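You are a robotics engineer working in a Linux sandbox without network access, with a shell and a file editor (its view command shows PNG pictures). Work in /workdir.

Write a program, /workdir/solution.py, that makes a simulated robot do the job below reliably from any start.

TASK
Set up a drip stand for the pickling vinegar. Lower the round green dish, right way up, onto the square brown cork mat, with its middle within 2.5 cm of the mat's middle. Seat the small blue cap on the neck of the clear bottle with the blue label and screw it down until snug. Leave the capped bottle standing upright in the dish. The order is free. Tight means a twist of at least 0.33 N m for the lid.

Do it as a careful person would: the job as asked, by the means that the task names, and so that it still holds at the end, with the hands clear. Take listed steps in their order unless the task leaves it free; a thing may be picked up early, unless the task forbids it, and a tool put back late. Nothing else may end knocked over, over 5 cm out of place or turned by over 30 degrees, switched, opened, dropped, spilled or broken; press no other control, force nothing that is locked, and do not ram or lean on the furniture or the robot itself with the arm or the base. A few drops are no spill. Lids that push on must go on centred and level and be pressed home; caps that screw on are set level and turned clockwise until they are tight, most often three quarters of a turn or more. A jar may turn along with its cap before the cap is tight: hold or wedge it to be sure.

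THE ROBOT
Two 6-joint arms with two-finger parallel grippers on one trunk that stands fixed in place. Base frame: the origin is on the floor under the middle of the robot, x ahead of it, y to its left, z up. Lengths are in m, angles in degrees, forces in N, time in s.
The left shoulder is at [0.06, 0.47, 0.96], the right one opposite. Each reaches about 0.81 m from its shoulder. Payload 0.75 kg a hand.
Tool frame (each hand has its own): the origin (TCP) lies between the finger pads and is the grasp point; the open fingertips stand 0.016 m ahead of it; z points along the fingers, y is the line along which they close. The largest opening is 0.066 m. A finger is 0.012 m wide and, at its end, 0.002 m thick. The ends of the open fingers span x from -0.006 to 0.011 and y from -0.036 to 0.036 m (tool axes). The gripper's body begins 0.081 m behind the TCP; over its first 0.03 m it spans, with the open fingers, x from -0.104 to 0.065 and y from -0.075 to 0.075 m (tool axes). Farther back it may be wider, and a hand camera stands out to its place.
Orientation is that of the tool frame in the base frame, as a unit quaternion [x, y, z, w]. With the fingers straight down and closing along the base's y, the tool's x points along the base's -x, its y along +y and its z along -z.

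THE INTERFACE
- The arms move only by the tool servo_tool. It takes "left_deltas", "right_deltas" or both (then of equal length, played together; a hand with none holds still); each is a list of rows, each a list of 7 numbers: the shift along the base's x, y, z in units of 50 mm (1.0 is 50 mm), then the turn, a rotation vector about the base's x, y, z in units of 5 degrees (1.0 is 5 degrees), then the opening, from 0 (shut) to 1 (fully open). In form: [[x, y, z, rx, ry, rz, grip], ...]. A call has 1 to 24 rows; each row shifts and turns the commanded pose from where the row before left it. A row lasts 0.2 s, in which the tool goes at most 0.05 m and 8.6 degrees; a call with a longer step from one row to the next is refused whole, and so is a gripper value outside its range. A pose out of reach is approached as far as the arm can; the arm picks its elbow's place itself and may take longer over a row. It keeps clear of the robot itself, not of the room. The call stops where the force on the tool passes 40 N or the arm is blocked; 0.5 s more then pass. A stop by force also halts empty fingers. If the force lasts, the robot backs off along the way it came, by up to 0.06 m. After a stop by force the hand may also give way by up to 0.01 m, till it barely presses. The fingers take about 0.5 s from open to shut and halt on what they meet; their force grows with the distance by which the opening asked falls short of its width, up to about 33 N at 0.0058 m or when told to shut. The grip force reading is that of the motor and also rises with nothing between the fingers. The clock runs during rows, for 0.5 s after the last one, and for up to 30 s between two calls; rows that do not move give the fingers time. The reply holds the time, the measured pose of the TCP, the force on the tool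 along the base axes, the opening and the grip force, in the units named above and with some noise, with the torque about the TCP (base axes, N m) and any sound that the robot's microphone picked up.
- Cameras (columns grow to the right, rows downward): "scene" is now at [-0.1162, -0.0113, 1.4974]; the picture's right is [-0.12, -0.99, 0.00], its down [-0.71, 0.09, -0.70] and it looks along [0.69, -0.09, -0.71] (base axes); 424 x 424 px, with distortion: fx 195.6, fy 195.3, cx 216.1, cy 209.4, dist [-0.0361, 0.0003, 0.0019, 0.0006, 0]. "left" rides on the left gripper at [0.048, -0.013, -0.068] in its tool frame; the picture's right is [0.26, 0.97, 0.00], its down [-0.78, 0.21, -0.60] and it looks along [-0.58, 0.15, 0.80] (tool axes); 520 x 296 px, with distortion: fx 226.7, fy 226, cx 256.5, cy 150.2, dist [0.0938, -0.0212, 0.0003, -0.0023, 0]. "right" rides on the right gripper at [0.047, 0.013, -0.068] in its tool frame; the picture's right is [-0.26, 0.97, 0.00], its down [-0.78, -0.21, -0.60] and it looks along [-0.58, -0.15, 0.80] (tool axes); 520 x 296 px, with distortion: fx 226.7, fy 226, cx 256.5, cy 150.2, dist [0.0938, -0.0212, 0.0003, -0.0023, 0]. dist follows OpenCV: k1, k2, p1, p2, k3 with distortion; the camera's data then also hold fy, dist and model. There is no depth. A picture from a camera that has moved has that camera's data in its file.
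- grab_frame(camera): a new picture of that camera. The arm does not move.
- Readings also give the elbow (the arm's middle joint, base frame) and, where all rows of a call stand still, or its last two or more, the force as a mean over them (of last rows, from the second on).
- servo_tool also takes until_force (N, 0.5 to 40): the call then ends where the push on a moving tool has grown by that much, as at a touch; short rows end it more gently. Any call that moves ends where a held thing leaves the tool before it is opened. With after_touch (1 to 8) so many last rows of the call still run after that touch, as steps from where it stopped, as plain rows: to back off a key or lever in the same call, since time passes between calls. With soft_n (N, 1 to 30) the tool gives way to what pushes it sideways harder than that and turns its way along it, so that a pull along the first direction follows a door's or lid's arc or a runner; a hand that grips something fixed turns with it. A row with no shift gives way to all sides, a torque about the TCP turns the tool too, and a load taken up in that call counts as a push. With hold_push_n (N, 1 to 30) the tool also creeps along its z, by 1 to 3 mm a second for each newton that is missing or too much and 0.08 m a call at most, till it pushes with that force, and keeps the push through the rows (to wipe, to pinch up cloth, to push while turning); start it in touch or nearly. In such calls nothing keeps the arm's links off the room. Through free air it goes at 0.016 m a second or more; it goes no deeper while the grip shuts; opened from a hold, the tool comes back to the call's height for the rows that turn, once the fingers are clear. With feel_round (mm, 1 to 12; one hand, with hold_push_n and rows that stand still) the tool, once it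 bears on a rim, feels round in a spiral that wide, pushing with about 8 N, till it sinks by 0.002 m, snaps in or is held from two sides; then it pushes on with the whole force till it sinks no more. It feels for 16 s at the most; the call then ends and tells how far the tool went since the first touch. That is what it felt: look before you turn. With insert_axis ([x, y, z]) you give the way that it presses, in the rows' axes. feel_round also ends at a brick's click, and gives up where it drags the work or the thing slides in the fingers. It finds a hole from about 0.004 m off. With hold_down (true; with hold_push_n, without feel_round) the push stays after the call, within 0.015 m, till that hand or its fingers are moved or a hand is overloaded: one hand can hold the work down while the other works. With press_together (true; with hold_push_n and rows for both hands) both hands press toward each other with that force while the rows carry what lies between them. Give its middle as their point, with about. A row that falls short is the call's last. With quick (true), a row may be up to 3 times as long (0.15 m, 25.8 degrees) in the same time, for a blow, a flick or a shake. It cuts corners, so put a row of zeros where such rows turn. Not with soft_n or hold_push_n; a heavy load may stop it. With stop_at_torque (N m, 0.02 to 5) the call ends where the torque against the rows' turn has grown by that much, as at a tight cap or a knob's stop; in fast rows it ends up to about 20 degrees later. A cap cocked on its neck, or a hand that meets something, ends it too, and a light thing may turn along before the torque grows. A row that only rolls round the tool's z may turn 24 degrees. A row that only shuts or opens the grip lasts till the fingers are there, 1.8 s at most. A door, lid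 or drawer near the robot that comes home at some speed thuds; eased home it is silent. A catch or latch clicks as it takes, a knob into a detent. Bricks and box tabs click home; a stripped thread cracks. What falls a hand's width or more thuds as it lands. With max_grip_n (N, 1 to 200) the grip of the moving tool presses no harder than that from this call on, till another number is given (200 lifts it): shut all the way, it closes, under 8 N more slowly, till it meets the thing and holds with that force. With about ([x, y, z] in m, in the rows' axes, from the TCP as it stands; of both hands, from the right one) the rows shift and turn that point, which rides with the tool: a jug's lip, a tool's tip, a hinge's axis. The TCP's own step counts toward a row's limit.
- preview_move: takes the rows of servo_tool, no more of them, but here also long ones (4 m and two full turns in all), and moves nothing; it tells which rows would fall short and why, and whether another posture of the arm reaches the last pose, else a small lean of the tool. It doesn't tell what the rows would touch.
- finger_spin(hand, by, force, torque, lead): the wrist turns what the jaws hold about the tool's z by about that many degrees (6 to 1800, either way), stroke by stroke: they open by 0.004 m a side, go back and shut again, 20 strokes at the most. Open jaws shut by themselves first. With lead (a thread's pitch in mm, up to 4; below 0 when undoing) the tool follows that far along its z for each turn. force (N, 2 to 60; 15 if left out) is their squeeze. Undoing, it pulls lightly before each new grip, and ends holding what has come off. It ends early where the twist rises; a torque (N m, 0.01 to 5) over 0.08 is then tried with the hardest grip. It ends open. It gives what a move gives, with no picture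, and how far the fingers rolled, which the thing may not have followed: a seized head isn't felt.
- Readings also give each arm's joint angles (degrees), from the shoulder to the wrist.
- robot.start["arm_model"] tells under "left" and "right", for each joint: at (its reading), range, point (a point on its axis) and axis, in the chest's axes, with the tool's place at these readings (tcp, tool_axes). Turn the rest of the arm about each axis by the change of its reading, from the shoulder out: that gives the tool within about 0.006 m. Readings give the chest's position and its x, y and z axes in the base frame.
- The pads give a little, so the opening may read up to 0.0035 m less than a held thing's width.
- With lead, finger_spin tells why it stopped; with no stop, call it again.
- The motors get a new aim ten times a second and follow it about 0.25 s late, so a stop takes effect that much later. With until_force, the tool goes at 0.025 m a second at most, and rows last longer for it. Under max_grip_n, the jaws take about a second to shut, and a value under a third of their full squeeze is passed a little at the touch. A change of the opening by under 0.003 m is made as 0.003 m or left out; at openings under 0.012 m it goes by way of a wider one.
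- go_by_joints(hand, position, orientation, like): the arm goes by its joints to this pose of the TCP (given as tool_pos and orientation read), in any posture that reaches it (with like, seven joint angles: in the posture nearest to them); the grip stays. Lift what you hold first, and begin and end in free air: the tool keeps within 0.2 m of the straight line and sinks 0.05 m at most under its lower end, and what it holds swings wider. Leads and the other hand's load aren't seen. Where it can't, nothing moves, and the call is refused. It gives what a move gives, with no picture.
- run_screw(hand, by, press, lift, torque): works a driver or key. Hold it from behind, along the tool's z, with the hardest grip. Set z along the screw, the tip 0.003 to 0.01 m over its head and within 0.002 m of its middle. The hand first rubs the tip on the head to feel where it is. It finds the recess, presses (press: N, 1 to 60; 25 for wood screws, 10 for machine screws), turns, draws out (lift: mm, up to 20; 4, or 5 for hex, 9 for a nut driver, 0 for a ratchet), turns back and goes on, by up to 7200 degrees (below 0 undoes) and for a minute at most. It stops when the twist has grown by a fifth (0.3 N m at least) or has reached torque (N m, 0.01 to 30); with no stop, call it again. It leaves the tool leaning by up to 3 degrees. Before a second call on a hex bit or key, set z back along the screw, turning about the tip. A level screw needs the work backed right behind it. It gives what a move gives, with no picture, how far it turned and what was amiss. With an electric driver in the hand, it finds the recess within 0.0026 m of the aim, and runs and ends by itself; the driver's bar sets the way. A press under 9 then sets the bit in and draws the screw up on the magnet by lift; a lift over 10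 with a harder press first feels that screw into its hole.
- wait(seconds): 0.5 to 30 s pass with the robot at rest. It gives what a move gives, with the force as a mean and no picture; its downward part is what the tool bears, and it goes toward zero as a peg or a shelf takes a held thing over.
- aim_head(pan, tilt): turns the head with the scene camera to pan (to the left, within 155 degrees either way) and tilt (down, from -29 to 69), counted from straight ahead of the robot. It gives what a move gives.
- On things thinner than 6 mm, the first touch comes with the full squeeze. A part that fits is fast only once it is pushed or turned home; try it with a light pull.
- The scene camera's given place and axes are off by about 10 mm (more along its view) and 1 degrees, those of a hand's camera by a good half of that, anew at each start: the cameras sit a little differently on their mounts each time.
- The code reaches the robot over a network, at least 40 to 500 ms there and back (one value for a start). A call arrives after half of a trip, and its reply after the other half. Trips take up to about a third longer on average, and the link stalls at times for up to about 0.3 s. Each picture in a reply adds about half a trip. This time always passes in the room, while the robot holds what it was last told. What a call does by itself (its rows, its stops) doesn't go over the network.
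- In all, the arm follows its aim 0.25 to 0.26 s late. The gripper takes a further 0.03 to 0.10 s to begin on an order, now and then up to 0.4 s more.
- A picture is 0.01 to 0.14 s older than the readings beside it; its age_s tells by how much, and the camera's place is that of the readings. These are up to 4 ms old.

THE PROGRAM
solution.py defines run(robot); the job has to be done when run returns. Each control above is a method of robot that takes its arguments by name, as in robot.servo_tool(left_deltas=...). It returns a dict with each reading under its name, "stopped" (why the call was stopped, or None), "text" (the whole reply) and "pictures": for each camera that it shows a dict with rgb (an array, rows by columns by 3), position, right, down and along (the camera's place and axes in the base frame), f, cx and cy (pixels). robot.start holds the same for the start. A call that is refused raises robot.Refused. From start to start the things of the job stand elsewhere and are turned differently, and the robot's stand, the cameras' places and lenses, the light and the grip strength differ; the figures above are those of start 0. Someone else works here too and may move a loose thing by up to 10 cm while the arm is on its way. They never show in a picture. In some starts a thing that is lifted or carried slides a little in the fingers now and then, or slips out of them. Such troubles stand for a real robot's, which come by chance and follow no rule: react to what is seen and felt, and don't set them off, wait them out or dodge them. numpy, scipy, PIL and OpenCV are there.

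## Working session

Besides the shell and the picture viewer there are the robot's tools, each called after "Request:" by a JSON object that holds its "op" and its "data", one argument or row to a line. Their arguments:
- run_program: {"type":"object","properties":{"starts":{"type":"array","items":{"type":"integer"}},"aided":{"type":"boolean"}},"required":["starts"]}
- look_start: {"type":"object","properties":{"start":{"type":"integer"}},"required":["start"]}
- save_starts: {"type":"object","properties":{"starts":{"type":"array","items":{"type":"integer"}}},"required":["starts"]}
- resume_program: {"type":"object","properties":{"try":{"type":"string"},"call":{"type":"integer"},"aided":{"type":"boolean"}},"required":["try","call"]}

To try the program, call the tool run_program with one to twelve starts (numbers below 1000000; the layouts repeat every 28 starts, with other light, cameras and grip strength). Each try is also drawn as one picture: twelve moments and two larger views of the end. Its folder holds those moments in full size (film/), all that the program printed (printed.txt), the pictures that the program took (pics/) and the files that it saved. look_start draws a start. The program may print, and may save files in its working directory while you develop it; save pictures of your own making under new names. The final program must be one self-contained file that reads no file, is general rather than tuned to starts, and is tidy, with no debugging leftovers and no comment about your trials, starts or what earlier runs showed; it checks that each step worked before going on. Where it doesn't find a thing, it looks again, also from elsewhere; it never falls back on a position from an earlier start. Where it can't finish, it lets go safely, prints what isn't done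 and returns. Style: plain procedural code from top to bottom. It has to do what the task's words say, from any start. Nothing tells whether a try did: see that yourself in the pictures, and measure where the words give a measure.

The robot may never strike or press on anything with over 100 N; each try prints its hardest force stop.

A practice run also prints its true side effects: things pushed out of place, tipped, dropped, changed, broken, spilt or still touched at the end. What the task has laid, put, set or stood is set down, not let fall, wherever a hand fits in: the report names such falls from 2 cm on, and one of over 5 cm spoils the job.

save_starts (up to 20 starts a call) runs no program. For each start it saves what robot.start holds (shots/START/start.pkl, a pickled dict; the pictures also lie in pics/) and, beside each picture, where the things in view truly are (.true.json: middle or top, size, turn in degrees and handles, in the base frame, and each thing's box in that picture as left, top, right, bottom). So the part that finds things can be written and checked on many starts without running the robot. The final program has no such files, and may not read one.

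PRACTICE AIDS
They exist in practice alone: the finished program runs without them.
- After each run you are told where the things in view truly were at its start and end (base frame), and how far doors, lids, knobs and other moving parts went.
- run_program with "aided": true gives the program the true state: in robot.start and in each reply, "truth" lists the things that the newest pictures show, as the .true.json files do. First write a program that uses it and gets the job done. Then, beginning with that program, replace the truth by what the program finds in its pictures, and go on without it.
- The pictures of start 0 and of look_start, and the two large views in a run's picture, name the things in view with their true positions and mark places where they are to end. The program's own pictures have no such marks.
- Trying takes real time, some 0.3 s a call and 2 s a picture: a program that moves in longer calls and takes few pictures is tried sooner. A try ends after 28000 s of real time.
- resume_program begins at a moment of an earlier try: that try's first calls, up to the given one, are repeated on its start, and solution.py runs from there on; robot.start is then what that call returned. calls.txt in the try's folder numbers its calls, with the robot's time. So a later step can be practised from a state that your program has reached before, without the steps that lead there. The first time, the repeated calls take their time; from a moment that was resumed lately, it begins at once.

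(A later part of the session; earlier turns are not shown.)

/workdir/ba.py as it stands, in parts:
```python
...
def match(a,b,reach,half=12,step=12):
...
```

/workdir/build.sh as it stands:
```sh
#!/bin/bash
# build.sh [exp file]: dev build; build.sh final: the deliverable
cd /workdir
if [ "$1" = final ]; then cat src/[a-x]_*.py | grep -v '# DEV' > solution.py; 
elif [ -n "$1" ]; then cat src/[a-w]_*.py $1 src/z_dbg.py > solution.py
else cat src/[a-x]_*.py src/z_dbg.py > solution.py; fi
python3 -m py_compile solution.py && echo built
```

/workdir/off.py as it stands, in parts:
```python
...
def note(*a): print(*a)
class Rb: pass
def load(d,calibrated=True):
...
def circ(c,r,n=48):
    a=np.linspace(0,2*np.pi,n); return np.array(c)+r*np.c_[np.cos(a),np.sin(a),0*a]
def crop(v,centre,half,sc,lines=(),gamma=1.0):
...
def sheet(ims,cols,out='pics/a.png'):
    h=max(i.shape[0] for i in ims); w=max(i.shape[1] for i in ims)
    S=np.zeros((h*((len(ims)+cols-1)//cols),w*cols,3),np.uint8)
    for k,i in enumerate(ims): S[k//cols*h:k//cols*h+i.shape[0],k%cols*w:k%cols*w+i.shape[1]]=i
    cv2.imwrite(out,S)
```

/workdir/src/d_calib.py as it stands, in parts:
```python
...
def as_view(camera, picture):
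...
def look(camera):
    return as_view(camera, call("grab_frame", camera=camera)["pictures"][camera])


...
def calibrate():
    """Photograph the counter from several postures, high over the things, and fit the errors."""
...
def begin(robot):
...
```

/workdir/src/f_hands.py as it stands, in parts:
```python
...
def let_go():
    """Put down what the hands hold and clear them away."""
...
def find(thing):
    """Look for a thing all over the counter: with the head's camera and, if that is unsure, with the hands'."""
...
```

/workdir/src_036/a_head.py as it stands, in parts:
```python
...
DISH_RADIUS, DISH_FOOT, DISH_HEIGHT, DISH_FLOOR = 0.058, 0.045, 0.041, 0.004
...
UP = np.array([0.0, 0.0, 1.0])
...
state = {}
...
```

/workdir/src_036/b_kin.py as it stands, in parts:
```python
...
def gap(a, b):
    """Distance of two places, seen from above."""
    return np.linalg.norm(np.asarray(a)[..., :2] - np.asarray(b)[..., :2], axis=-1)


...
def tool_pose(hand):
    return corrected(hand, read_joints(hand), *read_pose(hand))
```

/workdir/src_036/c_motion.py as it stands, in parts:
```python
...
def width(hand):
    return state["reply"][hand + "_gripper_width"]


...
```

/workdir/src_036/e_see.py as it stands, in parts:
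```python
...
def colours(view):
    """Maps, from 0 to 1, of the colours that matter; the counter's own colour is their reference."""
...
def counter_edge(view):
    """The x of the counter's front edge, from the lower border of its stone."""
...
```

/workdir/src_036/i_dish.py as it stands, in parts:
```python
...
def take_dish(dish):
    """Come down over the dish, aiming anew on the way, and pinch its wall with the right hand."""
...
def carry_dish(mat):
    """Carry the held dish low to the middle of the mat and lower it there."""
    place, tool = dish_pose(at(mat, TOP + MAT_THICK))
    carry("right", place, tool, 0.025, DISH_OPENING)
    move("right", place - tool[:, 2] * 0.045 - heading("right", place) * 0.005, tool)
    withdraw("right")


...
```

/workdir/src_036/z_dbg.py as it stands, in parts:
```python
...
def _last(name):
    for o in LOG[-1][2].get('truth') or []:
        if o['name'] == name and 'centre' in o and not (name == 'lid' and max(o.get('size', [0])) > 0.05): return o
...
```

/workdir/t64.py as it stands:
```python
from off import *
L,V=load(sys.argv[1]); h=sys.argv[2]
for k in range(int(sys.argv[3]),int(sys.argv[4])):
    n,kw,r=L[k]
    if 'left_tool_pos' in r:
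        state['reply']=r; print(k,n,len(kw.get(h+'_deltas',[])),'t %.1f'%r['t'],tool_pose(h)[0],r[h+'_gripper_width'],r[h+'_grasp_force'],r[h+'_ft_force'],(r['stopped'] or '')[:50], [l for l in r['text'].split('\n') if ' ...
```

Request:
{"op": "run_program", "data": {
  "starts": [140,145,146,147,148]
}}

```text
start 140: the program ran to its end; ended at 598 s after 402 calls; force stops 1, the hardest at 40 N; side effects: rack trivet was pushed out of place; picture: runs/038_start140/film.png
truly, at the start (base frame, m): nut dish middle [0.483, -0.318, 0.93], turned -47.0 degrees; cork trivet middle [0.432, 0.001, 0.913], turned 5.0 degrees; condiment bottle middle [0.477, 0.176, 1.026], turned -175.0 degrees; nut dish top [0.483, -0.318, 0.914], turned -47.0 degrees; apple ring middle [0.41, -0.58, 0.913], turned -90.0 degrees; popping corn cup middle [0.44, 0.65, 0.94], turned -90.0 degrees; apple ring middle [0.485, -0.58, 0.913], turned -90.0 degrees; lid middle [0.47, 0.27, 0.919], turned -90.0 degrees; apple ring middle [0.56, -0.58, 0.913], turned -90.0 degrees; lid middle [0.675, -0.5, 0.999], turned -90.0 degrees; popper switch middle [0.563, 0.73, 0.954], turned to 0.0 degrees (shut 0.0, open 60.0); screw-top jelly jar middle [0.675, -0.5, 0.956], turned -90.0 degrees; pint canning jar middle [0.645, -0.27, 0.971], turned -90.0 degrees
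truly, at the end (base frame, m): nut dish middle [0.393, 0.148, 0.936], turned -10.0 degrees; cork trivet middle [0.393, 0.149, 0.913], turned 10.0 degrees; condiment bottle middle [0.38, 0.155, 1.036], turned 164.0 degrees; lid middle [0.379, 0.155, 1.147], turned 128.0 degrees; apple ring middle [0.41, -0.58, 0.913], turned -90.0 degrees; popping corn cup middle [0.44, 0.65, 0.94], turned -90.0 degrees; apple ring middle [0.485, -0.58, 0.913], turned -90.0 degrees; apple ring middle [0.56, -0.58, 0.913], turned -90.0 degrees; lid middle [0.675, -0.5, 0.999], turned -90.0 degrees
truly, parts that move: popper switch turns from 0 (shut) to 60 (open) degrees: 0 at the start, 0 to 0 on the way, 0 at the end; jar cabinet right drawer slides from 0 (shut) to 368 (open) mm: 0 at the start, 0 to 0 on the way, 0 at the end; window cabinet right drawer slides from 0 (shut) to 368 (open) mm: 0 at the start, 0 to 0 on the way, 0 at the end; popper hood turns from 0 (shut) to 100 (open) degrees: -0 at the start, -0 to -0 on the way, -0 at the end; window cabinet left drawer slides from 0 (shut) to 368 (open) mm: 0 at the start, 0 to 0 on the way, 0 at the end
Setback: the dish slipped out of the right hand.
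Done: the capped bottle stands in the dish on the mat.

start 145: the program ran to its end; ended at 492 s after 366 calls; force stops 1, the hardest at 40 N; side effects: rack trivet was pushed out of place; picture: runs/038_start145/film.png
truly, at the start (base frame, m): nut dish middle [0.368, -0.274, 0.93], turned 82.0 degrees; cork trivet middle [0.329, -0.07, 0.913], turned -90.0 degrees; condiment bottle middle [0.391, 0.142, 1.026], turned -158.0 degrees; nut dish top [0.368, -0.274, 0.914], turned 82.0 degrees; popping corn cup middle [0.34, 0.6, 0.94], turned -90.0 degrees; apple ring middle [0.31, -0.63, 0.913], turned -90.0 degrees; apple ring middle [0.385, -0.63, 0.913], turned -90.0 degrees; lid middle [0.559, -0.55, 0.999], turned -90.0 degrees; apple ring middle [0.46, -0.63, 0.913], turned -90.0 degrees; popper switch middle [0.463, 0.68, 0.954], turned to 0.0 degrees (shut 0.0, open 60.0); pint canning jar middle [0.529, -0.32, 0.971], turned -90.0 degrees; screw-top jelly jar middle [0.559, -0.55, 0.956], turned -90.0 degrees; lid middle [0.37, 0.22, 0.919], turned -90.0 degrees; popper hood middle [0.548, 0.719, 1.169], turned to -0.0 degrees (shut 0.0, open 100.0); hot air popcorn popper middle [0.549, 0.68, 1.02], turned -90.0 degrees; syrup pitcher middle [0.679, -0.573, 0.96], turned -90.0 degrees
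truly, at the end (base frame, m): nut dish middle [0.313, -0.019, 0.936], turned 114.0 degrees; cork trivet middle [0.281, 0.083, 0.913], turned -88.0 degrees; condiment bottle middle [0.336, 0.212, 1.026], turned -159.0 degrees; nut dish top [0.313, -0.017, 0.919], turned 114.0 degrees; lid middle [0.336, 0.212, 1.138], turned 150.0 degrees; popping corn cup middle [0.34, 0.6, 0.94], turned -90.0 degrees; lid middle [0.559, -0.55, 0.999], turned -90.0 degrees; popper hood middle [0.548, 0.719, 1.169], turned to -0.0 degrees (shut 0.0, open 100.0); apple ring middle [0.31, -0.63, 0.913], turned -90.0 degrees; apple ring middle [0.385, -0.63, 0.913], turned -90.0 degrees; popper switch middle [0.463, 0.68, 0.954], turned to 0.0 degrees (shut 0.0, open 60.0); pint canning jar middle [0.529, -0.32, 0.971], turned -90.0 degrees; apple ring middle [0.46, -0.63, 0.913], turned -90.0 degrees; screw-top jelly jar middle [0.559, -0.55, 0.956], turned -90.0 degrees; hot air popcorn popper middle [0.549, 0.68, 1.02], turned -90.0 degrees
truly, parts that move: popper switch turns from 0 (shut) to 60 (open) degrees: 0 at the start, 0 to 0 on the way, 0 at the end; popper hood turns from 0 (shut) to 100 (open) degrees: -0 at the start, -0 to -0 on the way, -0 at the end; blind slat turns from 0 (shut) to 72 (open) degrees: 0 at the start, 0 to 0 on the way, 0 at the end; blind slat turns from 0 (shut) to 72 (open) degrees: 0 at the start, 0 to 0 on the way, 0 at the end; blind slat turns from 0 (shut) to 72 (open) degrees: 0 at the start, 0 to 0 on the way, 0 at the end; blind slat turns from 0 (shut) to 72 (open) degrees: 0 at the start, 0 to 0 on the way, 0 at the end; blind slat turns from 0 (shut) to 72 (open) degrees: 0 at the start, 0 to 0 on the way, 0 at the end; jar cabinet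 right drawer slides from 0 (shut) to 368 (open) mm: 0 at the start, 0 to 0 on the way, 0 at the end
Setback: the dish slipped out of the right hand.
Setback: the dish is not where it was.
Setback: the dish is not where it was.
Setback: the dish is not where it was.
Setback: the dish is not where it was.
Setback: the dish is not where it was.
Not done: the dish is not on the middle of the mat; the bottle does not stand in the dish on the mat.

start 146: the program ran to its end; ended at 452 s after 343 calls; force stops 0; side effects: none; picture: runs/038_start146/film.png
truly, at the start (base frame, m): nut dish middle [0.447, -0.317, 0.93], turned 39.0 degrees; cork trivet middle [0.406, -0.061, 0.913], turned 82.0 degrees; condiment bottle middle [0.372, 0.109, 1.026], turned 14.0 degrees; nut dish top [0.447, -0.317, 0.914], turned 39.0 degrees; popping corn cup middle [0.39, 0.6, 0.94], turned -90.0 degrees; apple ring middle [0.36, -0.63, 0.913], turned -90.0 degrees; apple ring middle [0.435, -0.63, 0.913], turned -90.0 degrees; apple ring middle [0.51, -0.63, 0.913], turned -90.0 degrees; popper switch middle [0.513, 0.68, 0.954], turned to 0.0 degrees (shut 0.0, open 60.0); lid middle [0.42, 0.22, 0.919], turned -90.0 degrees; lid middle [0.641, -0.55, 0.999], turned -90.0 degrees; popper hood middle [0.598, 0.719, 1.169], turned to -0.0 degrees (shut 0.0, open 100.0); pint canning jar middle [0.611, -0.32, 0.971], turned -90.0 degrees; hot air popcorn popper middle [0.599, 0.68, 1.02], turned -90.0 degrees; screw-top jelly jar middle [0.641, -0.55, 0.956], turned -90.0 degrees
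truly, at the end (base frame, m): nut dish middle [0.408, -0.064, 0.936], turned 69.0 degrees; cork trivet middle [0.406, -0.061, 0.913], turned 82.0 degrees; condiment bottle middle [0.406, -0.065, 1.036], turned 4.0 degrees; popping corn cup middle [0.39, 0.6, 0.94], turned -90.0 degrees; apple ring middle [0.36, -0.63, 0.913], turned -90.0 degrees; apple ring middle [0.435, -0.63, 0.913], turned -90.0 degrees; popper hood middle [0.598, 0.719, 1.169], turned to -0.0 degrees (shut 0.0, open 100.0); apple ring middle [0.51, -0.63, 0.913], turned -90.0 degrees; popper switch middle [0.513, 0.68, 0.954], turned to 0.0 degrees (shut 0.0, open 60.0); lid middle [0.641, -0.55, 0.999], turned -90.0 degrees; lid middle [0.406, -0.065, 1.147], turned 118.0 degrees; pint canning jar middle [0.611, -0.32, 0.971], turned -90.0 degrees; screw-top jelly jar middle [0.641, -0.55, 0.956], turned -90.0 degrees; hot air popcorn popper middle [0.599, 0.68, 1.02], turned -90.0 degrees
truly, parts that move: popper switch turns from 0 (shut) to 60 (open) degrees: 0 at the start, 0 to 0 on the way, 0 at the end; popper hood turns from 0 (shut) to 100 (open) degrees: -0 at the start, -0 to -0 on the way, -0 at the end; jar cabinet right drawer slides from 0 (shut) to 368 (open) mm: 0 at the start, 0 to 0 on the way, 0 at the end; window cabinet right drawer slides from 0 (shut) to 368 (open) mm: 0 at the start, 0 to 0 on the way, 0 at the end; window cabinet left drawer slides from 0 (shut) to 368 (open) mm: 0 at the start, 0 to 0 on the way, 0 at the end
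Setback: the dish is not where it was.
Done: the capped bottle stands in the dish on the mat.

start 147: the program ran to its end; ended at 355 s after 274 calls; force stops 0; side effects: rack trivet was pushed out of place; picture: runs/038_start147/film.png
truly, at the start (base frame, m): nut dish middle [0.45, -0.229, 0.93], turned -17.0 degrees; cork trivet middle [0.385, -0.013, 0.913], turned -123.0 degrees; condiment bottle middle [0.302, 0.172, 1.026], turned 3.0 degrees; nut dish top [0.45, -0.229, 0.914], turned -17.0 degrees; apple ring middle [0.31, -0.53, 0.913], turned -90.0 degrees; apple ring middle [0.385, -0.53, 0.913], turned -90.0 degrees; lid middle [0.37, 0.32, 0.919], turned -90.0 degrees; apple ring middle [0.46, -0.53, 0.913], turned -90.0 degrees; popping corn cup middle [0.34, 0.7, 0.94], turned -90.0 degrees; lid middle [0.63, -0.51, 0.999], turned -90.0 degrees; screw-top jelly jar middle [0.63, -0.51, 0.956], turned -90.0 degrees; popper switch middle [0.463, 0.78, 0.954], turned to 0.0 degrees (shut 0.0, open 60.0); pint canning jar middle [0.6, -0.28, 0.971], turned -90.0 degrees; dehydrator top tray middle [0.597, -0.76, 1.077], slid to 0.0 (shut 0.0, open 0.19); popper hood middle [0.548, 0.819, 1.169], turned to -0.0 degrees (shut 0.0, open 100.0); jar cabinet right drawer middle [0.462, 0.474, 0.755], slid to 0.0 (shut 0.0, open 0.368)
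truly, at the end (base frame, m): nut dish middle [0.425, 0.142, 0.936], turned 6.0 degrees; cork trivet middle [0.423, 0.134, 0.913], turned -111.0 degrees; condiment bottle middle [0.425, 0.138, 1.036], turned 4.0 degrees; nut dish top [0.425, 0.142, 0.92], turned 6.0 degrees; apple ring middle [0.31, -0.53, 0.913], turned -90.0 degrees; apple ring middle [0.385, -0.53, 0.913], turned -90.0 degrees; lid middle [0.425, 0.138, 1.148], turned 130.0 degrees; apple ring middle [0.46, -0.53, 0.913], turned -90.0 degrees; popping corn cup middle [0.34, 0.7, 0.94], turned -90.0 degrees; lid middle [0.63, -0.51, 0.999], turned -90.0 degrees; popper hood middle [0.548, 0.819, 1.169], turned to -0.0 degrees (shut 0.0, open 100.0); popper switch middle [0.463, 0.78, 0.954], turned to 0.0 degrees (shut 0.0, open 60.0); screw-top jelly jar middle [0.63, -0.51, 0.956], turned -90.0 degrees; dehydrator top tray middle [0.597, -0.76, 1.077], slid to 0.0 (shut 0.0, open 0.19)
truly, parts that move: popper switch turns from 0 (shut) to 60 (open) degrees: 0 at the start, 0 to 0 on the way, 0 at the end; dehydrator top tray slides from 0 (shut) to 190 (open) mm: 0 at the start, 0 to 0 on the way, 0 at the end; popper hood turns from 0 (shut) to 100 (open) degrees: -0 at the start, -0 to -0 on the way, -0 at the end; jar cabinet right drawer slides from 0 (shut) to 368 (open) mm: 0 at the start, 0 to 0 on the way, 0 at the end; window cabinet right drawer slides from 0 (shut) to 368 (open) mm: 0 at the start, 0 to 0 on the way, 0 at the end; dehydrator middle tray slides from 0 (shut) to 190 (open) mm: 0 at the start, 0 to 0 on the way, 0 at the end; blind slat turns from 0 (shut) to 72 (open) degrees: 0 at the start, 0 to 0 on the way, 0 at the end; blind slat turns from 0 (shut) to 72 (open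) degrees: 0 at the start, 0 to 0 on the way, 0 at the end
Done: the capped bottle stands in the dish on the mat.

start 148: the program ran to its end; ended at 389 s after 331 calls; force stops 0; side effects: none; picture: runs/038_start148/film.png
truly, at the start (base frame, m): nut dish middle [0.439, -0.198, 0.93], turned -24.0 degrees; cork trivet middle [0.436, 0.082, 0.913], turned -88.0 degrees; condiment bottle middle [0.524, 0.271, 1.026], turned 60.0 degrees; nut dish top [0.439, -0.198, 0.914], turned -24.0 degrees; apple ring middle [0.36, -0.53, 0.913], turned -90.0 degrees; apple ring middle [0.435, -0.53, 0.913], turned -90.0 degrees; lid middle [0.42, 0.32, 0.919], turned -90.0 degrees; apple ring middle [0.51, -0.53, 0.913], turned -90.0 degrees; popping corn cup middle [0.39, 0.7, 0.94], turned -90.0 degrees; lid middle [0.68, -0.405, 0.999], turned -90.0 degrees; popper switch middle [0.513, 0.78, 0.954], turned to 0.0 degrees (shut 0.0, open 60.0); screw-top jelly jar middle [0.68, -0.405, 0.956], turned -90.0 degrees
truly, at the end (base frame, m): nut dish middle [0.438, 0.084, 0.936], turned 2.0 degrees; cork trivet middle [0.436, 0.082, 0.913], turned -88.0 degrees; condiment bottle middle [0.438, 0.084, 1.036], turned 22.0 degrees; nut dish top [0.438, 0.084, 0.92], turned 2.0 degrees; apple ring middle [0.36, -0.53, 0.913], turned -90.0 degrees; apple ring middle [0.435, -0.53, 0.913], turned -90.0 degrees; popping corn cup middle [0.39, 0.7, 0.94], turned -90.0 degrees; apple ring middle [0.51, -0.53, 0.913], turned -90.0 degrees; lid middle [0.438, 0.084, 1.148], turned 60.0 degrees
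truly, parts that move: popper switch turns from 0 (shut) to 60 (open) degrees: 0 at the start, 0 to 0 on the way, 0 at the end; jar cabinet right drawer slides from 0 (shut) to 368 (open) mm: 0 at the start, 0 to 0 on the way, 0 at the end; window cabinet right drawer slides from 0 (shut) to 368 (open) mm: 0 at the start, 0 to 0 on the way, 0 at the end; dehydrator top tray slides from 0 (shut) to 190 (open) mm: 0 at the start, 0 to 0 on the way, 0 at the end; dehydrator middle tray slides from 0 (shut) to 190 (open) mm: 0 at the start, 0 to 0 on the way, 0 at the end; window cabinet left drawer slides from 0 (shut) to 368 (open) mm: 0 at the start, 0 to 0 on the way, 0 at the end
Setback: the right hand did not get the dish.
Done: the capped bottle stands in the dish on the mat.
```

```bash
cd /workdir; for s in 140 145 146 147 148; do echo == $s; awk '/> take_dish/{p=1} p' runs/038_start$s/notes.txt | grep -v -E "capped bottle|slide|see head" | cut -c1-170 | head -22; done; grep -h STOP runs/038_*/notes.txt | cut -c1-200
```

```text
== 140
[243] > take_dish
[249] see dish right [ 0.481  -0.3209  0.91  ] fit 0.27
[256] > grasp right dish
[257]    width 0.0046 33.6
[258] see mat scene [ 0.4331 -0.0024  0.91  ] fit 0.50
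[258] > carry_dish
[262]    STOP stopped in row 1 (right hand): the held thing left the tool; the commanded pose is now the measured one stopped in row 1 (right hand): the held thing left t
[262] !! SETBACK in carry_dish the dish slipped out of the right hand
[262] > let_go
[271] see mat scene [ 0.4329 -0.0022  0.91  ] fit 0.51
[272] see dish scene [ 0.4768 -0.2862  0.91  ] fit 0.55
[273] > take_dish
[279] see dish right [ 0.4765 -0.2862  0.91  ] fit 0.30
[287] > grasp right dish
[288]    width 0.0046 33.7
[289] see mat scene [ 0.4329 -0.0022  0.91  ] fit 0.51
[289] > carry_dish
[300] > set_down right
[306]    STOP  right hand out of reach, approached as far as the arm can: row 1 (row 1: the arm can't take that pose from this posture; short by 0.0 m and 3.0 degrees)
[313] see mat scene [0.3913 0.1453 0.91  ] fit 0.63
[314] see dish scene [0.4336 0.0006 0.91  ] fit 0.51
[315] > take_dish
== 145
[224] > take_dish
[230] see dish right [ 0.3642 -0.2735  0.91  ] fit 0.32
[237] > grasp right dish
[238]    width 0.0025 26.0
[239] see mat scene [ 0.3198 -0.0689  0.91  ] fit 0.72
[239] > carry_dish
[247] > set_down right
[253]    STOP stopped in row 2 (right hand): the force on the tool passed its limit at 40 N (the readings are from after the stops so far: 1, the hardest at 40 N stopped 
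[262] see mat scene [0.2727 0.0827 0.91  ] fit 0.71
[263] see dish scene [ 0.3192 -0.0634  0.91  ] fit 0.47
[264] > take_dish
[271] see dish right [ 0.3201 -0.0634  0.91  ] fit 0.32
[277] > grasp right dish
[278]    width 0.0025 25.7
[279] see mat scene [0.2729 0.0827 0.91  ] fit 0.72
[279] > carry_dish
[283]    STOP stopped in row 2 (right hand): the held thing left the tool; the commanded pose is now the measured one stops so far: 1, the hardest at 40 N stopped in row 
[283] !! SETBACK in carry_dish the dish slipped out of the right hand
[283] > let_go
[292] see mat scene [0.2727 0.0818 0.91  ] fit 0.60
[293] see dish scene [ 0.3124 -0.0175  0.91  ] fit 0.47
[294] > take_dish
== 146
[220] > take_dish
[226] see dish right None fit 0.12
[226] !! SETBACK in take_dish the dish is not where it was
[226] > let_go
[233] see mat scene [ 0.4004 -0.056   0.91  ] fit 0.58
[234] see dish scene [ 0.4579 -0.3988  0.91  ] fit 0.56
[235] > take_dish
[241] see dish right [ 0.4614 -0.4015  0.91  ] fit 0.30
[248] > grasp right dish
[249]    width 0.0025 33.2
[250] see mat scene [ 0.4    -0.0562  0.91  ] fit 0.58
[250] > carry_dish
[262] > set_down right
[273] see mat scene [ 0.4013 -0.0571  0.91  ] fit 0.52
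[274] see dish scene [ 0.3989 -0.0599  0.916 ] fit 0.65
[274] > stand_bottle
[275] see mat scene [ 0.4016 -0.0569  0.91  ] fit 0.51
[276] see dish scene [ 0.3995 -0.0599  0.916 ] fit 0.65
[290] > grasp left head
[291]    width 0.0245 33.3
[292] see dish scene [ 0.3995 -0.0599  0.916 ] fit 0.65
[292] > carry_bottle
== 147
[139] > take_dish
[145] see dish right [ 0.3743 -0.2308  0.91  ] fit 0.32
[151] see dish right [ 0.3746 -0.2293  0.91  ] fit 0.29
[158] > grasp right dish
[159]    width 0.0024 32.9
[160] see mat scene [ 0.3853 -0.012   0.91  ] fit 0.63
[160] > carry_dish
[170] > set_down right
[175]    STOP  right hand out of reach, approached as far as the arm can: row 1 (row 1: the arm can't take that pose from this posture; short by 0.0 m and 3.0 degrees)
[182] see mat scene [0.4213 0.136  0.91  ] fit 0.36
[183] see dish scene [ 0.3894 -0.0092  0.91  ] fit 0.48
[184] > take_dish
[190] see dish right [ 0.3894 -0.0101  0.91  ] fit 0.33
[196] > grasp right dish
[197]    width 0.0024 33.1
[198] see mat scene [0.4213 0.1358 0.91  ] fit 0.36
[198] > carry_dish
[206] > set_down right
[218] see mat scene [0.4224 0.1371 0.91  ] fit 0.31
[219] see dish scene [0.4235 0.1393 0.916 ] fit 0.49
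[219] > stand_bottle
[220] see mat scene [0.4224 0.1371 0.91  ] fit 0.31
== 148
[209] > take_dish
[216] see dish right [ 0.4395 -0.1956  0.91  ] fit 0.27
[225] > grasp right dish
[226] !! SETBACK in grasp the right hand did not get the dish
[226] !! SETBACK in take_dish the right hand did not get the dish
[226] > let_go
[236] see mat scene [0.4378 0.0851 0.91  ] fit 0.68
[237] see dish scene [ 0.406  -0.2616  0.91  ] fit 0.42
[238] > take_dish
[244] see dish right [ 0.4096 -0.2607  0.91  ] fit 0.27
[253] > grasp right dish
[254]    width 0.0024 32.8
[255] see mat scene [0.4376 0.0851 0.91  ] fit 0.68
[255] > carry_dish
[267] > set_down right
[277] see mat scene [0.4378 0.0851 0.91  ] fit 0.55
[278] see dish scene [0.4371 0.0865 0.916 ] fit 0.61
[278] > stand_bottle
[279] see mat scene [0.4378 0.0851 0.91  ] fit 0.55
[280] see dish scene [0.4371 0.0862 0.916 ] fit 0.61
[293] > grasp left head
[294]    width 0.026 33.1
[262]    STOP stopped in row 1 (right hand): the held thing left the tool; the commanded pose is now the measured one stopped in row 1 (right hand): the held thing left the tool; the commanded pose is
[306]    STOP  right hand out of reach, approached as far as the arm can: row 1 (row 1: the arm can't take that pose from this posture; short by 0.0 m and 3.0 degrees)
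[339]    STOP stopped in row 3 (right hand): the force on the tool passed its limit at 40 N (the readings are from after the stops so far: 1, the hardest at 40 N stopped in row 3 (right hand): the for
[253]    STOP stopped in row 2 (right hand): the force on the tool passed its limit at 40 N (the readings are from after the stops so far: 1, the hardest at 40 N stopped in row 2 (right hand): the for
[283]    STOP stopped in row 2 (right hand): the held thing left the tool; the commanded pose is now the measured one stops so far: 1, the hardest at 40 N stopped in row 2 (right hand): the held thing
[175]    STOP  right hand out of reach, approached as far as the arm can: row 1 (row 1: the arm can't take that pose from this posture; short by 0.0 m and 3.0 degrees)
```

```bash
cd /workdir; python3 t64.py runs/038_start147 right 157 178; python3 t64.py runs/038_start145 right 236 257;  python3 t64.py runs/038_start140 right 287 308; python3 t64.py runs/038_start140 right 320 342
```

```text
157 servo_tool 2 t 216.7 [ 0.3301 -0.2624  0.9418] 0.0316 0.1 [0.3, 1.5, 7.1]  []
158 servo_tool 1 t 217.5 [ 0.3303 -0.2627  0.9413] 0.0316 0.1 [3.5, 2.9, 2.5]  []
159 servo_tool 3 t 219.0 [ 0.3305 -0.2624  0.9413] 0.0024 32.9 [2.1, 0.8, 2.6]  []
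161 servo_tool 2 t 220.5 [ 0.328  -0.2648  0.9628] 0.0024 33.0 [-0.2, 1.5, -9.3]  []
162 servo_tool 3 t 221.7 [ 0.3356 -0.2285  0.9651] 0.0024 33.0 [-8.7, -8.8, -4.3]  []
163 servo_tool 3 t 223.0 [ 0.34   -0.1936  0.9654] 0.0024 33.4 [-9.8, -10.9, -4.8]  []
164 servo_tool 3 t 224.2 [ 0.3414 -0.16    0.9671] 0.0024 32.5 [-9.2, -11.8, -5.7]  []
165 servo_tool 3 t 225.5 [ 0.3463 -0.1275  0.9657] 0.0024 33.1 [-9.6, -12.5, -4.9]  []
166 servo_tool 3 t 226.8 [ 0.3488 -0.0906  0.9647] 0.0024 32.7 [-6.6, -10.9, -0.4]  []
167 servo_tool 3 t 228.0 [ 0.3555 -0.0577  0.9633] 0.0024 33.4 [-12.0, -16.6, -4.8]  []
168 servo_tool 1 t 228.9 [ 0.3543 -0.0552  0.9691] 0.0024 32.5 [-4.5, -8.1, -8.9]  []
169 servo_tool 1 t 229.7 [ 0.3539 -0.0551  0.9658] 0.0024 32.8 [10.4, 13.4, 2.5]  []
170 servo_tool 1 t 230.5 [ 0.3529 -0.0552  0.9648] 0.0024 32.7 [-1.6, -2.7, -3.9]  []
171 servo_tool 3 t 231.8 [ 0.3534 -0.0549  0.9619] 0.0024 33.1 [4.4, 6.5, 17.6]  []
172 servo_tool 3 t 233.0 [ 0.3534 -0.055   0.9618] 0.0024 32.8 [3.6, 6.8, 21.0]  []
173 servo_tool 3 t 234.2 [ 0.3535 -0.0551  0.9615] 0.0024 33.6 [4.6, 7.7, 27.4]  []
174 servo_tool 1 t 235.1 [ 0.3535 -0.0551  0.9615] 0.0024 32.6 [0.3, 5.0, 18.2]  []
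175 servo_tool 3 t 236.9 [ 0.3536 -0.0552  0.9616] 0.0324 0.1 [1.7, 3.3, 1.9]  []
176 servo_tool 2 t 238.0 [ 0.3496 -0.0653  0.9577] 0.0324 0.0 [9.9, 12.9, -1.0]  []
177 servo_tool 1 t 238.8 [ 0.3463 -0.0664  0.9881] 0.0324 0.1 [0.6, -0.4, -7.9]  []
236 servo_tool 1 t 307.0 [ 0.3182 -0.3034  0.942 ] 0.032 0.1 [1.2, 0.6, 7.5]  []
237 servo_tool 1 t 307.9 [ 0.3183 -0.3034  0.9416] 0.032 0.0 [-2.2, -0.5, -0.3]  []
238 servo_tool 3 t 309.3 [ 0.3187 -0.3038  0.9417] 0.0025 26.0 [-2.2, -0.6, 0.5]  []
240 servo_tool 2 t 310.8 [ 0.3174 -0.3045  0.9613] 0.0046 0.9 [-0.2, -0.3, -10.6]  []
241 servo_tool 3 t 312.1 [ 0.3143 -0.2737  0.9682] 0.0025 25.8 [-9.4, -8.8, -6.8]  []
242 servo_tool 3 t 313.4 [ 0.3095 -0.2402  0.9656] 0.0025 26.0 [-9.3, -10.8, -5.9]  []
243 servo_tool 3 t 314.6 [ 0.3055 -0.2099  0.9656] 0.0025 25.8 [-9.1, -11.4, -5.1]  []
244 servo_tool 3 t 315.9 [ 0.2989 -0.1785  0.9673] 0.0025 25.4 [-8.3, -12.6, -5.9]  []
245 servo_tool 3 t 317.1 [ 0.2953 -0.1464  0.9659] 0.0025 26.6 [-7.5, -12.2, -5.7]  []
246 servo_tool 3 t 318.4 [ 0.291  -0.1166  0.9661] 0.0025 25.9 [-8.6, -16.6, -4.8]  []
247 servo_tool 1 t 319.2 [ 0.2909 -0.1157  0.9662] 0.0025 26.2 [-6.3, -12.7, -6.6]  []
248 servo_tool 3 t 320.4 [ 0.2917 -0.1137  0.9612] 0.0025 25.8 [5.4, 3.4, 17.3]  []
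249 servo_tool 3 t 321.6 [ 0.2916 -0.1136  0.961 ] 0.0025 25.8 [5.3, 3.7, 23.1]  []
250 servo_tool 3 t 322.9 [ 0.2916 -0.1136  0.9602] 0.0025 25.4 [0.1, -4.3, 25.0]  []
251 servo_tool 3 t 324.1 [ 0.2915 -0.1132  0.9588] 0.0026 26.4 [2.6, -2.7, 34.2]  []
252 servo_tool 3 t 325.3 [ 0.2914 -0.1131  0.9566] 0.0028 26.0 [-0.7, -5.4, 38.4]  []
253 servo_tool 2 t 326.5 [ 0.2913 -0.1121  0.951 ] 0.0025 25.4 [-2.0, -2.1, -3.5] stopped in row 2 (right hand): the force on the to []
254 servo_tool 1 t 327.4 [ 0.2913 -0.1121  0.9511] 0.0025 25.1 [-0.8, -1.6, -2.8]  []
255 servo_tool 3 t 328.8 [ 0.2914 -0.1121  0.9511] 0.0325 0.2 [1.9, 4.7, 1.5]  []
256 servo_tool 2 t 329.8 [ 0.2855 -0.1219  0.9752] 0.0325 0.1 [-2.8, 0.2, -9.2]  []
287 servo_tool 1 t 433.0 [ 0.4247 -0.3095  0.9409] 0.0325 0.1 [-12.1, -4.8, -5.0]  []
288 servo_tool 3 t 434.6 [ 0.425  -0.3087  0.9415] 0.0046 33.7 [-6.7, -2.0, 0.5]  []
290 servo_tool 2 t 436.7 [ 0.4236 -0.309   0.9583] 0.0063 0.4 [-0.5, -1.0, -10.0]  []
291 servo_tool 1 t 437.8 [ 0.4258 -0.3086  0.9653] 0.0046 32.9 [-0.6, 0.4, -12.9]  []
292 servo_tool 3 t 439.3 [ 0.4206 -0.2761  0.9706] 0.0046 33.1 [-14.6, -8.9, -6.4]  []
293 servo_tool 3 t 440.7 [ 0.4194 -0.244   0.9661] 0.0046 33.0 [-14.6, -10.2, -6.4]  []
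294 servo_tool 3 t 442.2 [ 0.4167 -0.21    0.9656] 0.0046 32.9 [-14.8, -11.9, -6.5]  []
295 servo_tool 3 t 443.7 [ 0.41   -0.1762  0.966 ] 0.0046 32.5 [-14.2, -12.6, -6.1]  []
296 servo_tool 3 t 445.2 [ 0.4097 -0.1455  0.9654] 0.0046 33.3 [-15.3, -14.1, -6.5]  []
297 servo_tool 3 t 446.6 [ 0.4052 -0.1115  0.9651] 0.0046 32.8 [-15.8, -17.4, -6.5]  []
298 servo_tool 3 t 448.1 [ 0.4058 -0.0783  0.9644] 0.0046 33.1 [-15.8, -20.9, -7.2]  []
299 servo_tool 3 t 449.6 [ 0.3997 -0.0475  0.9654] 0.0046 32.8 [-16.7, -24.5, -8.8]  []
300 servo_tool 1 t 450.7 [ 0.3998 -0.0469  0.9678] 0.0046 33.0 [-14.9, -21.5, -10.0]  []
301 servo_tool 3 t 452.2 [ 0.3987 -0.0431  0.9597] 0.0046 33.0 [13.6, 12.8, 7.3]  []
302 servo_tool 3 t 453.7 [ 0.3991 -0.0433  0.9579] 0.0046 33.0 [12.0, 13.9, 18.2]  []
303 servo_tool 3 t 455.2 [ 0.3991 -0.0433  0.9579] 0.0046 33.3 [11.4, 12.3, 21.4]  []
304 servo_tool 3 t 456.6 [ 0.3992 -0.0434  0.9579] 0.0046 33.3 [11.9, 15.9, 28.3]  []
305 servo_tool 1 t 457.7 [ 0.399  -0.0435  0.9578] 0.0046 33.2 [4.9, 5.1, 16.0]  []
306 servo_tool 3 t 459.4 [ 0.399  -0.0435  0.9579] 0.0325 0.0 [6.1, 7.7, 3.2]  []
307 servo_tool 2 t 460.6 [ 0.391  -0.0531  0.9546] 0.0325 0.1 [16.6, 21.0, 1.4]  []
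320 servo_tool 1 t 485.6 [ 0.3937 -0.0511  1.0113] 0.0661 0.1 [-1.8, -3.6, -2.3]  []
322 servo_tool 3 t 487.8 [ 0.3939 -0.0511  1.0112] 0.0318 0.1 [10.6, 12.5, 6.9]  []
323 servo_tool 1 t 488.9 [ 0.3973 -0.0481  0.9865] 0.0318 0.0 [2.2, 3.3, 6.4]  []
324 servo_tool 1 t 490.0 [ 0.3977 -0.0482  0.9817] 0.0318 0.0 [-1.4, -1.3, 3.7]  []
325 servo_tool 1 t 491.0 [ 0.3976 -0.0485  0.9812] 0.0318 0.1 [-6.8, -8.9, -4.5]  []
326 servo_tool 2 t 492.3 [ 0.3996 -0.0463  0.9621] 0.0318 0.0 [3.9, 4.0, 7.0]  []
327 servo_tool 2 t 493.6 [ 0.4017 -0.043   0.9423] 0.0318 0.2 [2.1, 5.1, 7.2]  []
328 servo_tool 1 t 494.7 [ 0.4015 -0.0429  0.9408] 0.0318 0.0 [4.0, 7.0, 2.7]  []
329 servo_tool 3 t 496.4 [ 0.4022 -0.0417  0.9404] 0.0046 33.4 [11.6, 15.3, 5.4]  []
331 servo_tool 2 t 498.5 [ 0.3996 -0.0455  0.9551] 0.0046 32.9 [-3.6, -3.3, -11.3]  []
332 servo_tool 1 t 499.6 [ 0.4024 -0.0415  0.9636] 0.0046 32.7 [-1.6, -2.1, -11.4]  []
333 servo_tool 2 t 500.9 [ 0.3945 -0.0159  0.9706] 0.0046 32.7 [-16.3, -22.8, -7.5]  []
334 servo_tool 3 t 502.6 [0.3896 0.0166 0.9654] 0.0046 32.9 [-2.5, -4.4, -1.1]  []
335 servo_tool 2 t 503.8 [0.3788 0.0382 0.9621] 0.0046 32.9 [-16.1, -26.2, -6.6]  []
336 servo_tool 3 t 505.3 [0.3729 0.0689 0.9647] 0.0046 32.6 [-15.0, -26.7, -7.1]  []
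337 servo_tool 2 t 506.6 [0.3651 0.0975 0.9653] 0.0046 33.3 [-16.1, -31.7, -9.6]  []
338 servo_tool 1 t 507.6 [0.3661 0.0989 0.9652] 0.0046 32.9 [9.8, 19.1, 4.8]  []
339 servo_tool 3 t 509.5 [0.3653 0.094  0.9493] 0.0046 32.9 [-8.2, -16.9, -5.4] stopped in row 3 (right hand): the force on the to []
340 servo_tool 1 t 510.6 [0.3648 0.0933 0.9441] 0.0046 33.1 [10.0, 19.5, 5.7]  []
341 servo_tool 3 t 512.2 [0.3646 0.0932 0.9379] 0.0315 0.0 [14.5, 26.6, 4.7]  []
```

View /workdir/runs/038_start145/film.png

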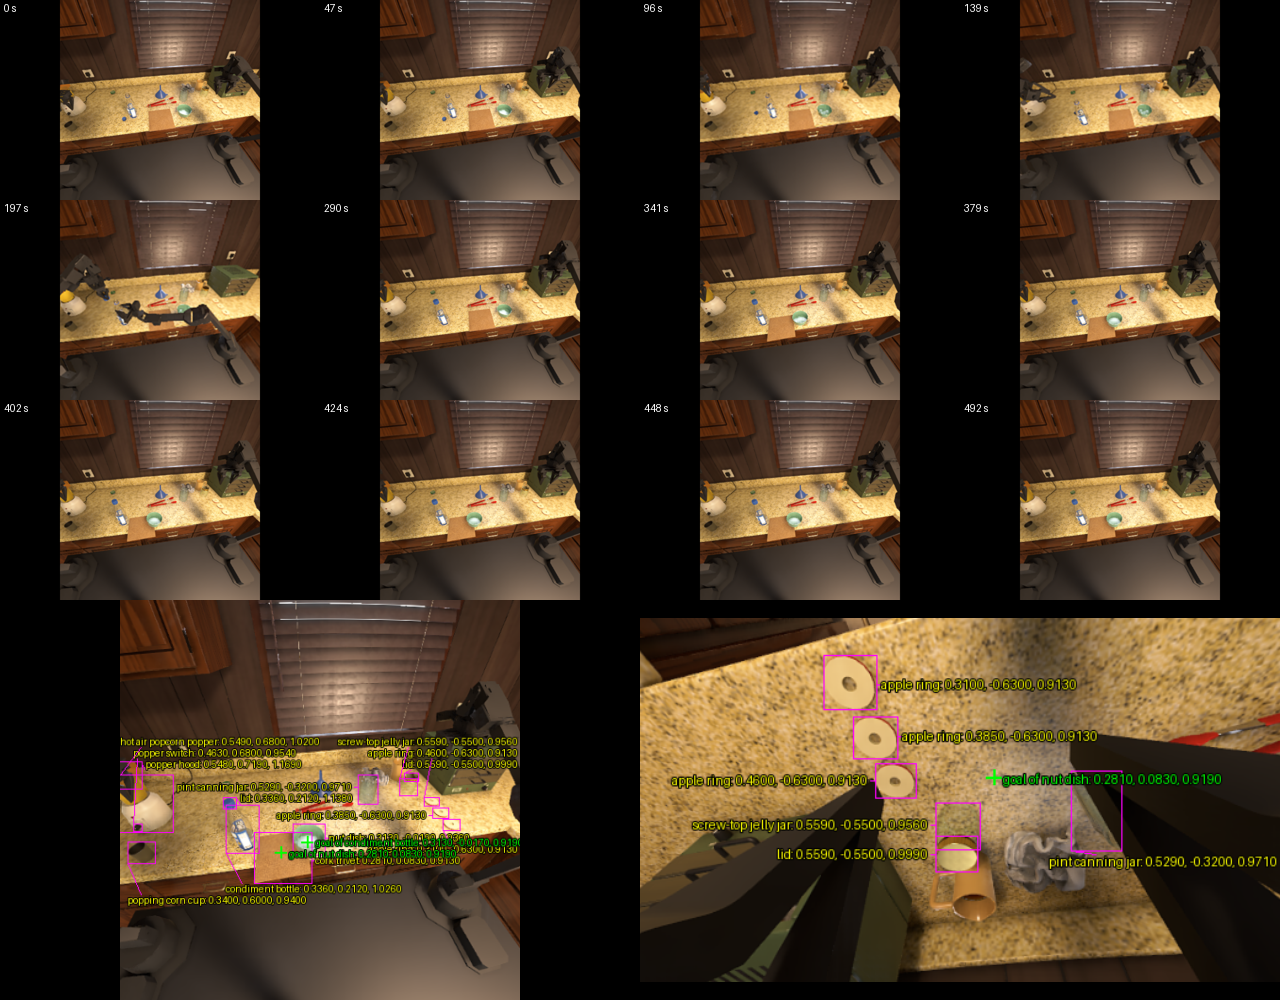

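```bash
cd /workdir; python3 t64.py runs/038_start148 right 212 232; cat > t72.py <<'EOF'
from off import *
ims=[]
for d,ks in (('runs/038_start148',(216,)),('runs/038_start145',(300,)),('runs/038_start146',(226,))):
    L,V=load(d)
    for k in ks:
        v=min([v for v in V if v['camera']=='right'],key=lambda v:abs(v['call']-k)); im=v['rgb'][::-1,::-1,::-1].copy()
        cv2.putText(im,f"{d[-3:]} {v['call']}",(3,14),0,0.5,(0,255,255),1); ims.append(im)
        ims.append(cv2.cvtColor((colours(v)['green']*255).astype(np.uint8)[::-1,::-1].copy(),cv2.COLOR_GRAY2BGR))
sheet(ims,2)
EOF
python3 t72.py; grep "see dish" runs/038_start145/notes.txt | tail -4
```

```text
212 servo_tool 3 t 260.0 [ 0.3878 -0.2346  1.0371] 0.0655 0.1 [6.7, 3.5, 6.0]  []
213 servo_tool 1 t 260.8 [ 0.3874 -0.2351  1.0183] 0.0655 0.1 [0.4, 0.8, 6.2]  []
214 servo_tool 1 t 261.5 [ 0.3886 -0.2339  1.0101] 0.0655 0.1 [0.4, 1.1, 5.9]  []
215 servo_tool 1 t 262.3 [ 0.3875 -0.2347  1.0085] 0.0655 0.1 [-8.4, -6.8, -5.6]  []
217 servo_tool 3 t 264.0 [ 0.3875 -0.2343  1.0086] 0.0314 0.1 [1.7, 1.2, 2.0]  []
218 servo_tool 1 t 264.8 [ 0.3907 -0.2311  0.9832] 0.0314 0.0 [1.9, -0.1, 7.0]  []
219 servo_tool 1 t 265.5 [ 0.3908 -0.2311  0.982 ] 0.0314 0.1 [-1.3, -1.0, 0.7]  []
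220 servo_tool 2 t 266.5 [ 0.3925 -0.2301  0.9667] 0.0314 0.0 [0.7, 0.9, 8.0]  []
221 servo_tool 2 t 267.5 [ 0.396  -0.2276  0.9527] 0.0313 0.0 [0.7, 0.3, 12.2]  []
222 servo_tool 1 t 268.2 [ 0.3937 -0.2293  0.9398] 0.0314 0.2 [2.0, 1.6, 5.8]  []
223 servo_tool 1 t 269.0 [ 0.3938 -0.2292  0.9369] 0.0314 0.0 [-11.9, -9.4, -3.1]  []
224 servo_tool 1 t 269.8 [ 0.3957 -0.2269  0.9405] 0.0314 0.1 [-1.3, -2.6, -8.0]  []
225 servo_tool 1 t 270.6 [ 0.3958 -0.2267  0.9409] 0.0314 0.1 [5.3, 3.0, 0.5]  []
226 servo_tool 3 t 271.9 [ 0.3961 -0.2264  0.941 ] 0.0 25.8 [6.3, 3.6, 1.2]  []
227 servo_tool 0 t 273.1 [ 0.3961 -0.2264  0.9409] 0.0 25.9 [6.5, 3.3, 1.3]  []
228 servo_tool 0 t 273.9 [ 0.396  -0.2264  0.9409] 0.0 25.6 [6.0, 3.5, 0.7]  []
229 servo_tool 3 t 275.2 [ 0.3957 -0.2262  0.9412] 0.02 0.0 [-1.0, -1.7, -2.8]  []
230 servo_tool 3 t 276.4 [ 0.3975 -0.2255  0.982 ] 0.02 0.1 [0.5, 0.5, -9.0]  []
231 servo_tool 1 t 277.2 [ 0.396  -0.2264  0.9994] 0.02 0.2 [0.2, 0.3, -9.0]  []
[338] see dish scene [ 0.3124 -0.0175  0.91  ] fit 0.47
[345] see dish right None fit 0.16
[353] see dish scene [ 0.3124 -0.0175  0.91  ] fit 0.47
[360] see dish right None fit 0.16
```

View /workdir/pics/a.png

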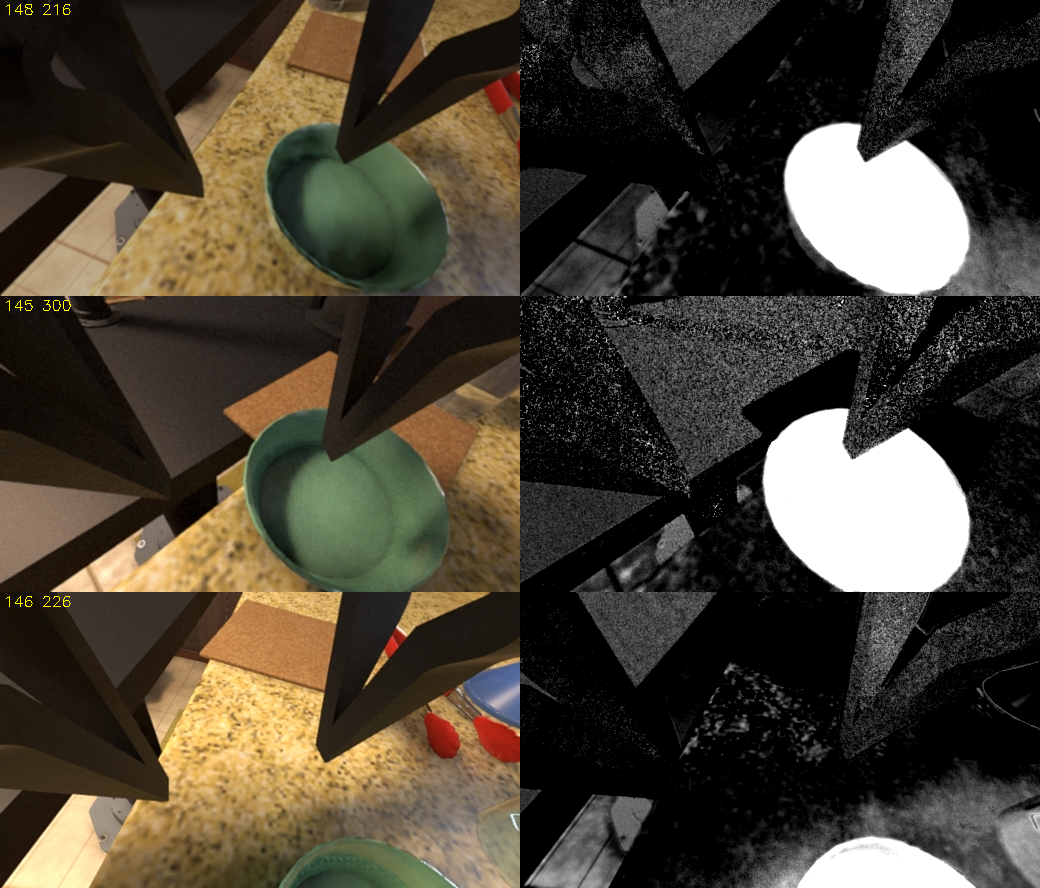

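```bash
cd /workdir; cat > exp9.py <<'EOF'
def run(robot):
    begin(robot); calibrate()
    state["edge"] = counter_edge(look("scene"))
    for _ in range(3):
        try:
            mat, dish = find("mat"), find("dish")
            if gap(dish, mat) < 0.012: break
            take_dish(dish); carry_dish(find("mat"))
        except Setback as t:
            print(t); let_go()
_send0 = send
def send(rows, *a, **k):
    try: return _send0(rows, *a, **k)
    finally:
        if 'dish' in state['seen'] and 'right' in rows and tool_pose('right')[0][2] < 1.0:
            look('right'); o = _last('nut dish')
            note('POS', tool_pose('right')[0], width('right'), o and (o['centre'], o['tilt']))
EOF
./build.sh exp9.py
cat > t73.py <<'EOF'
from off import *
import re
from scipy.optimize import least_squares
from scipy.ndimage import map_coordinates
S=[]
for d in sorted(glob.glob('runs/03[138]_*')):
    L=pickle.load(open(d+'/log.pkl','rb')); s=pickle.load(open(d+'/state.pkl','rb')); rb=Rb(); rb.start=L[0][2]; begin(rb); state.update(offsets=s['offsets'],mounts=s['mounts'],balance=s['balance'])
    for l in open(d+'/notes.txt'):
        m=re.match(r'\[(\d+)\] see dish right \[(.*?)\] fit (.*)',l)
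        if m:
            k=int(m.group(1)); state['reply']=[r for n_,kw,r in L[:k+1] if 'left_tool_pos' in r][-1]
            v=as_view('right',L[k][2]['pictures']['right']); colours(v); v['call']=d[-3:]; S.append((v,np.array(m.group(2).split(),float),float(m.group(3))))
pickle.dump(S,open('/tmp/dishviews.pkl','wb')); print(len(S),sorted(x[2] for x in S))
ims=[]
for v,p,f in S[:8]:
    ims.append(crop(v,p+UP*.035,125,1.5,[(circ(p+UP*DISH_HEIGHT,DISH_RADIUS),(0,0,255)),(circ(p,DISH_FOOT),(255,0,0))]))
sheet(ims,4)
EOF
python3 t73.py
```

```text
built
38 [0.24, 0.24, 0.25, 0.26, 0.26, 0.27, 0.27, 0.27, 0.27, 0.27, 0.27, 0.28, 0.28, 0.28, 0.29, 0.29, 0.3, 0.3, 0.3, 0.31, 0.31, 0.31, 0.31, 0.32, 0.32, 0.32, 0.33, 0.33, 0.34, 0.34, 0.34, 0.34, 0.34, 0.35, 0.36, 0.36, 0.37, 0.4]
```

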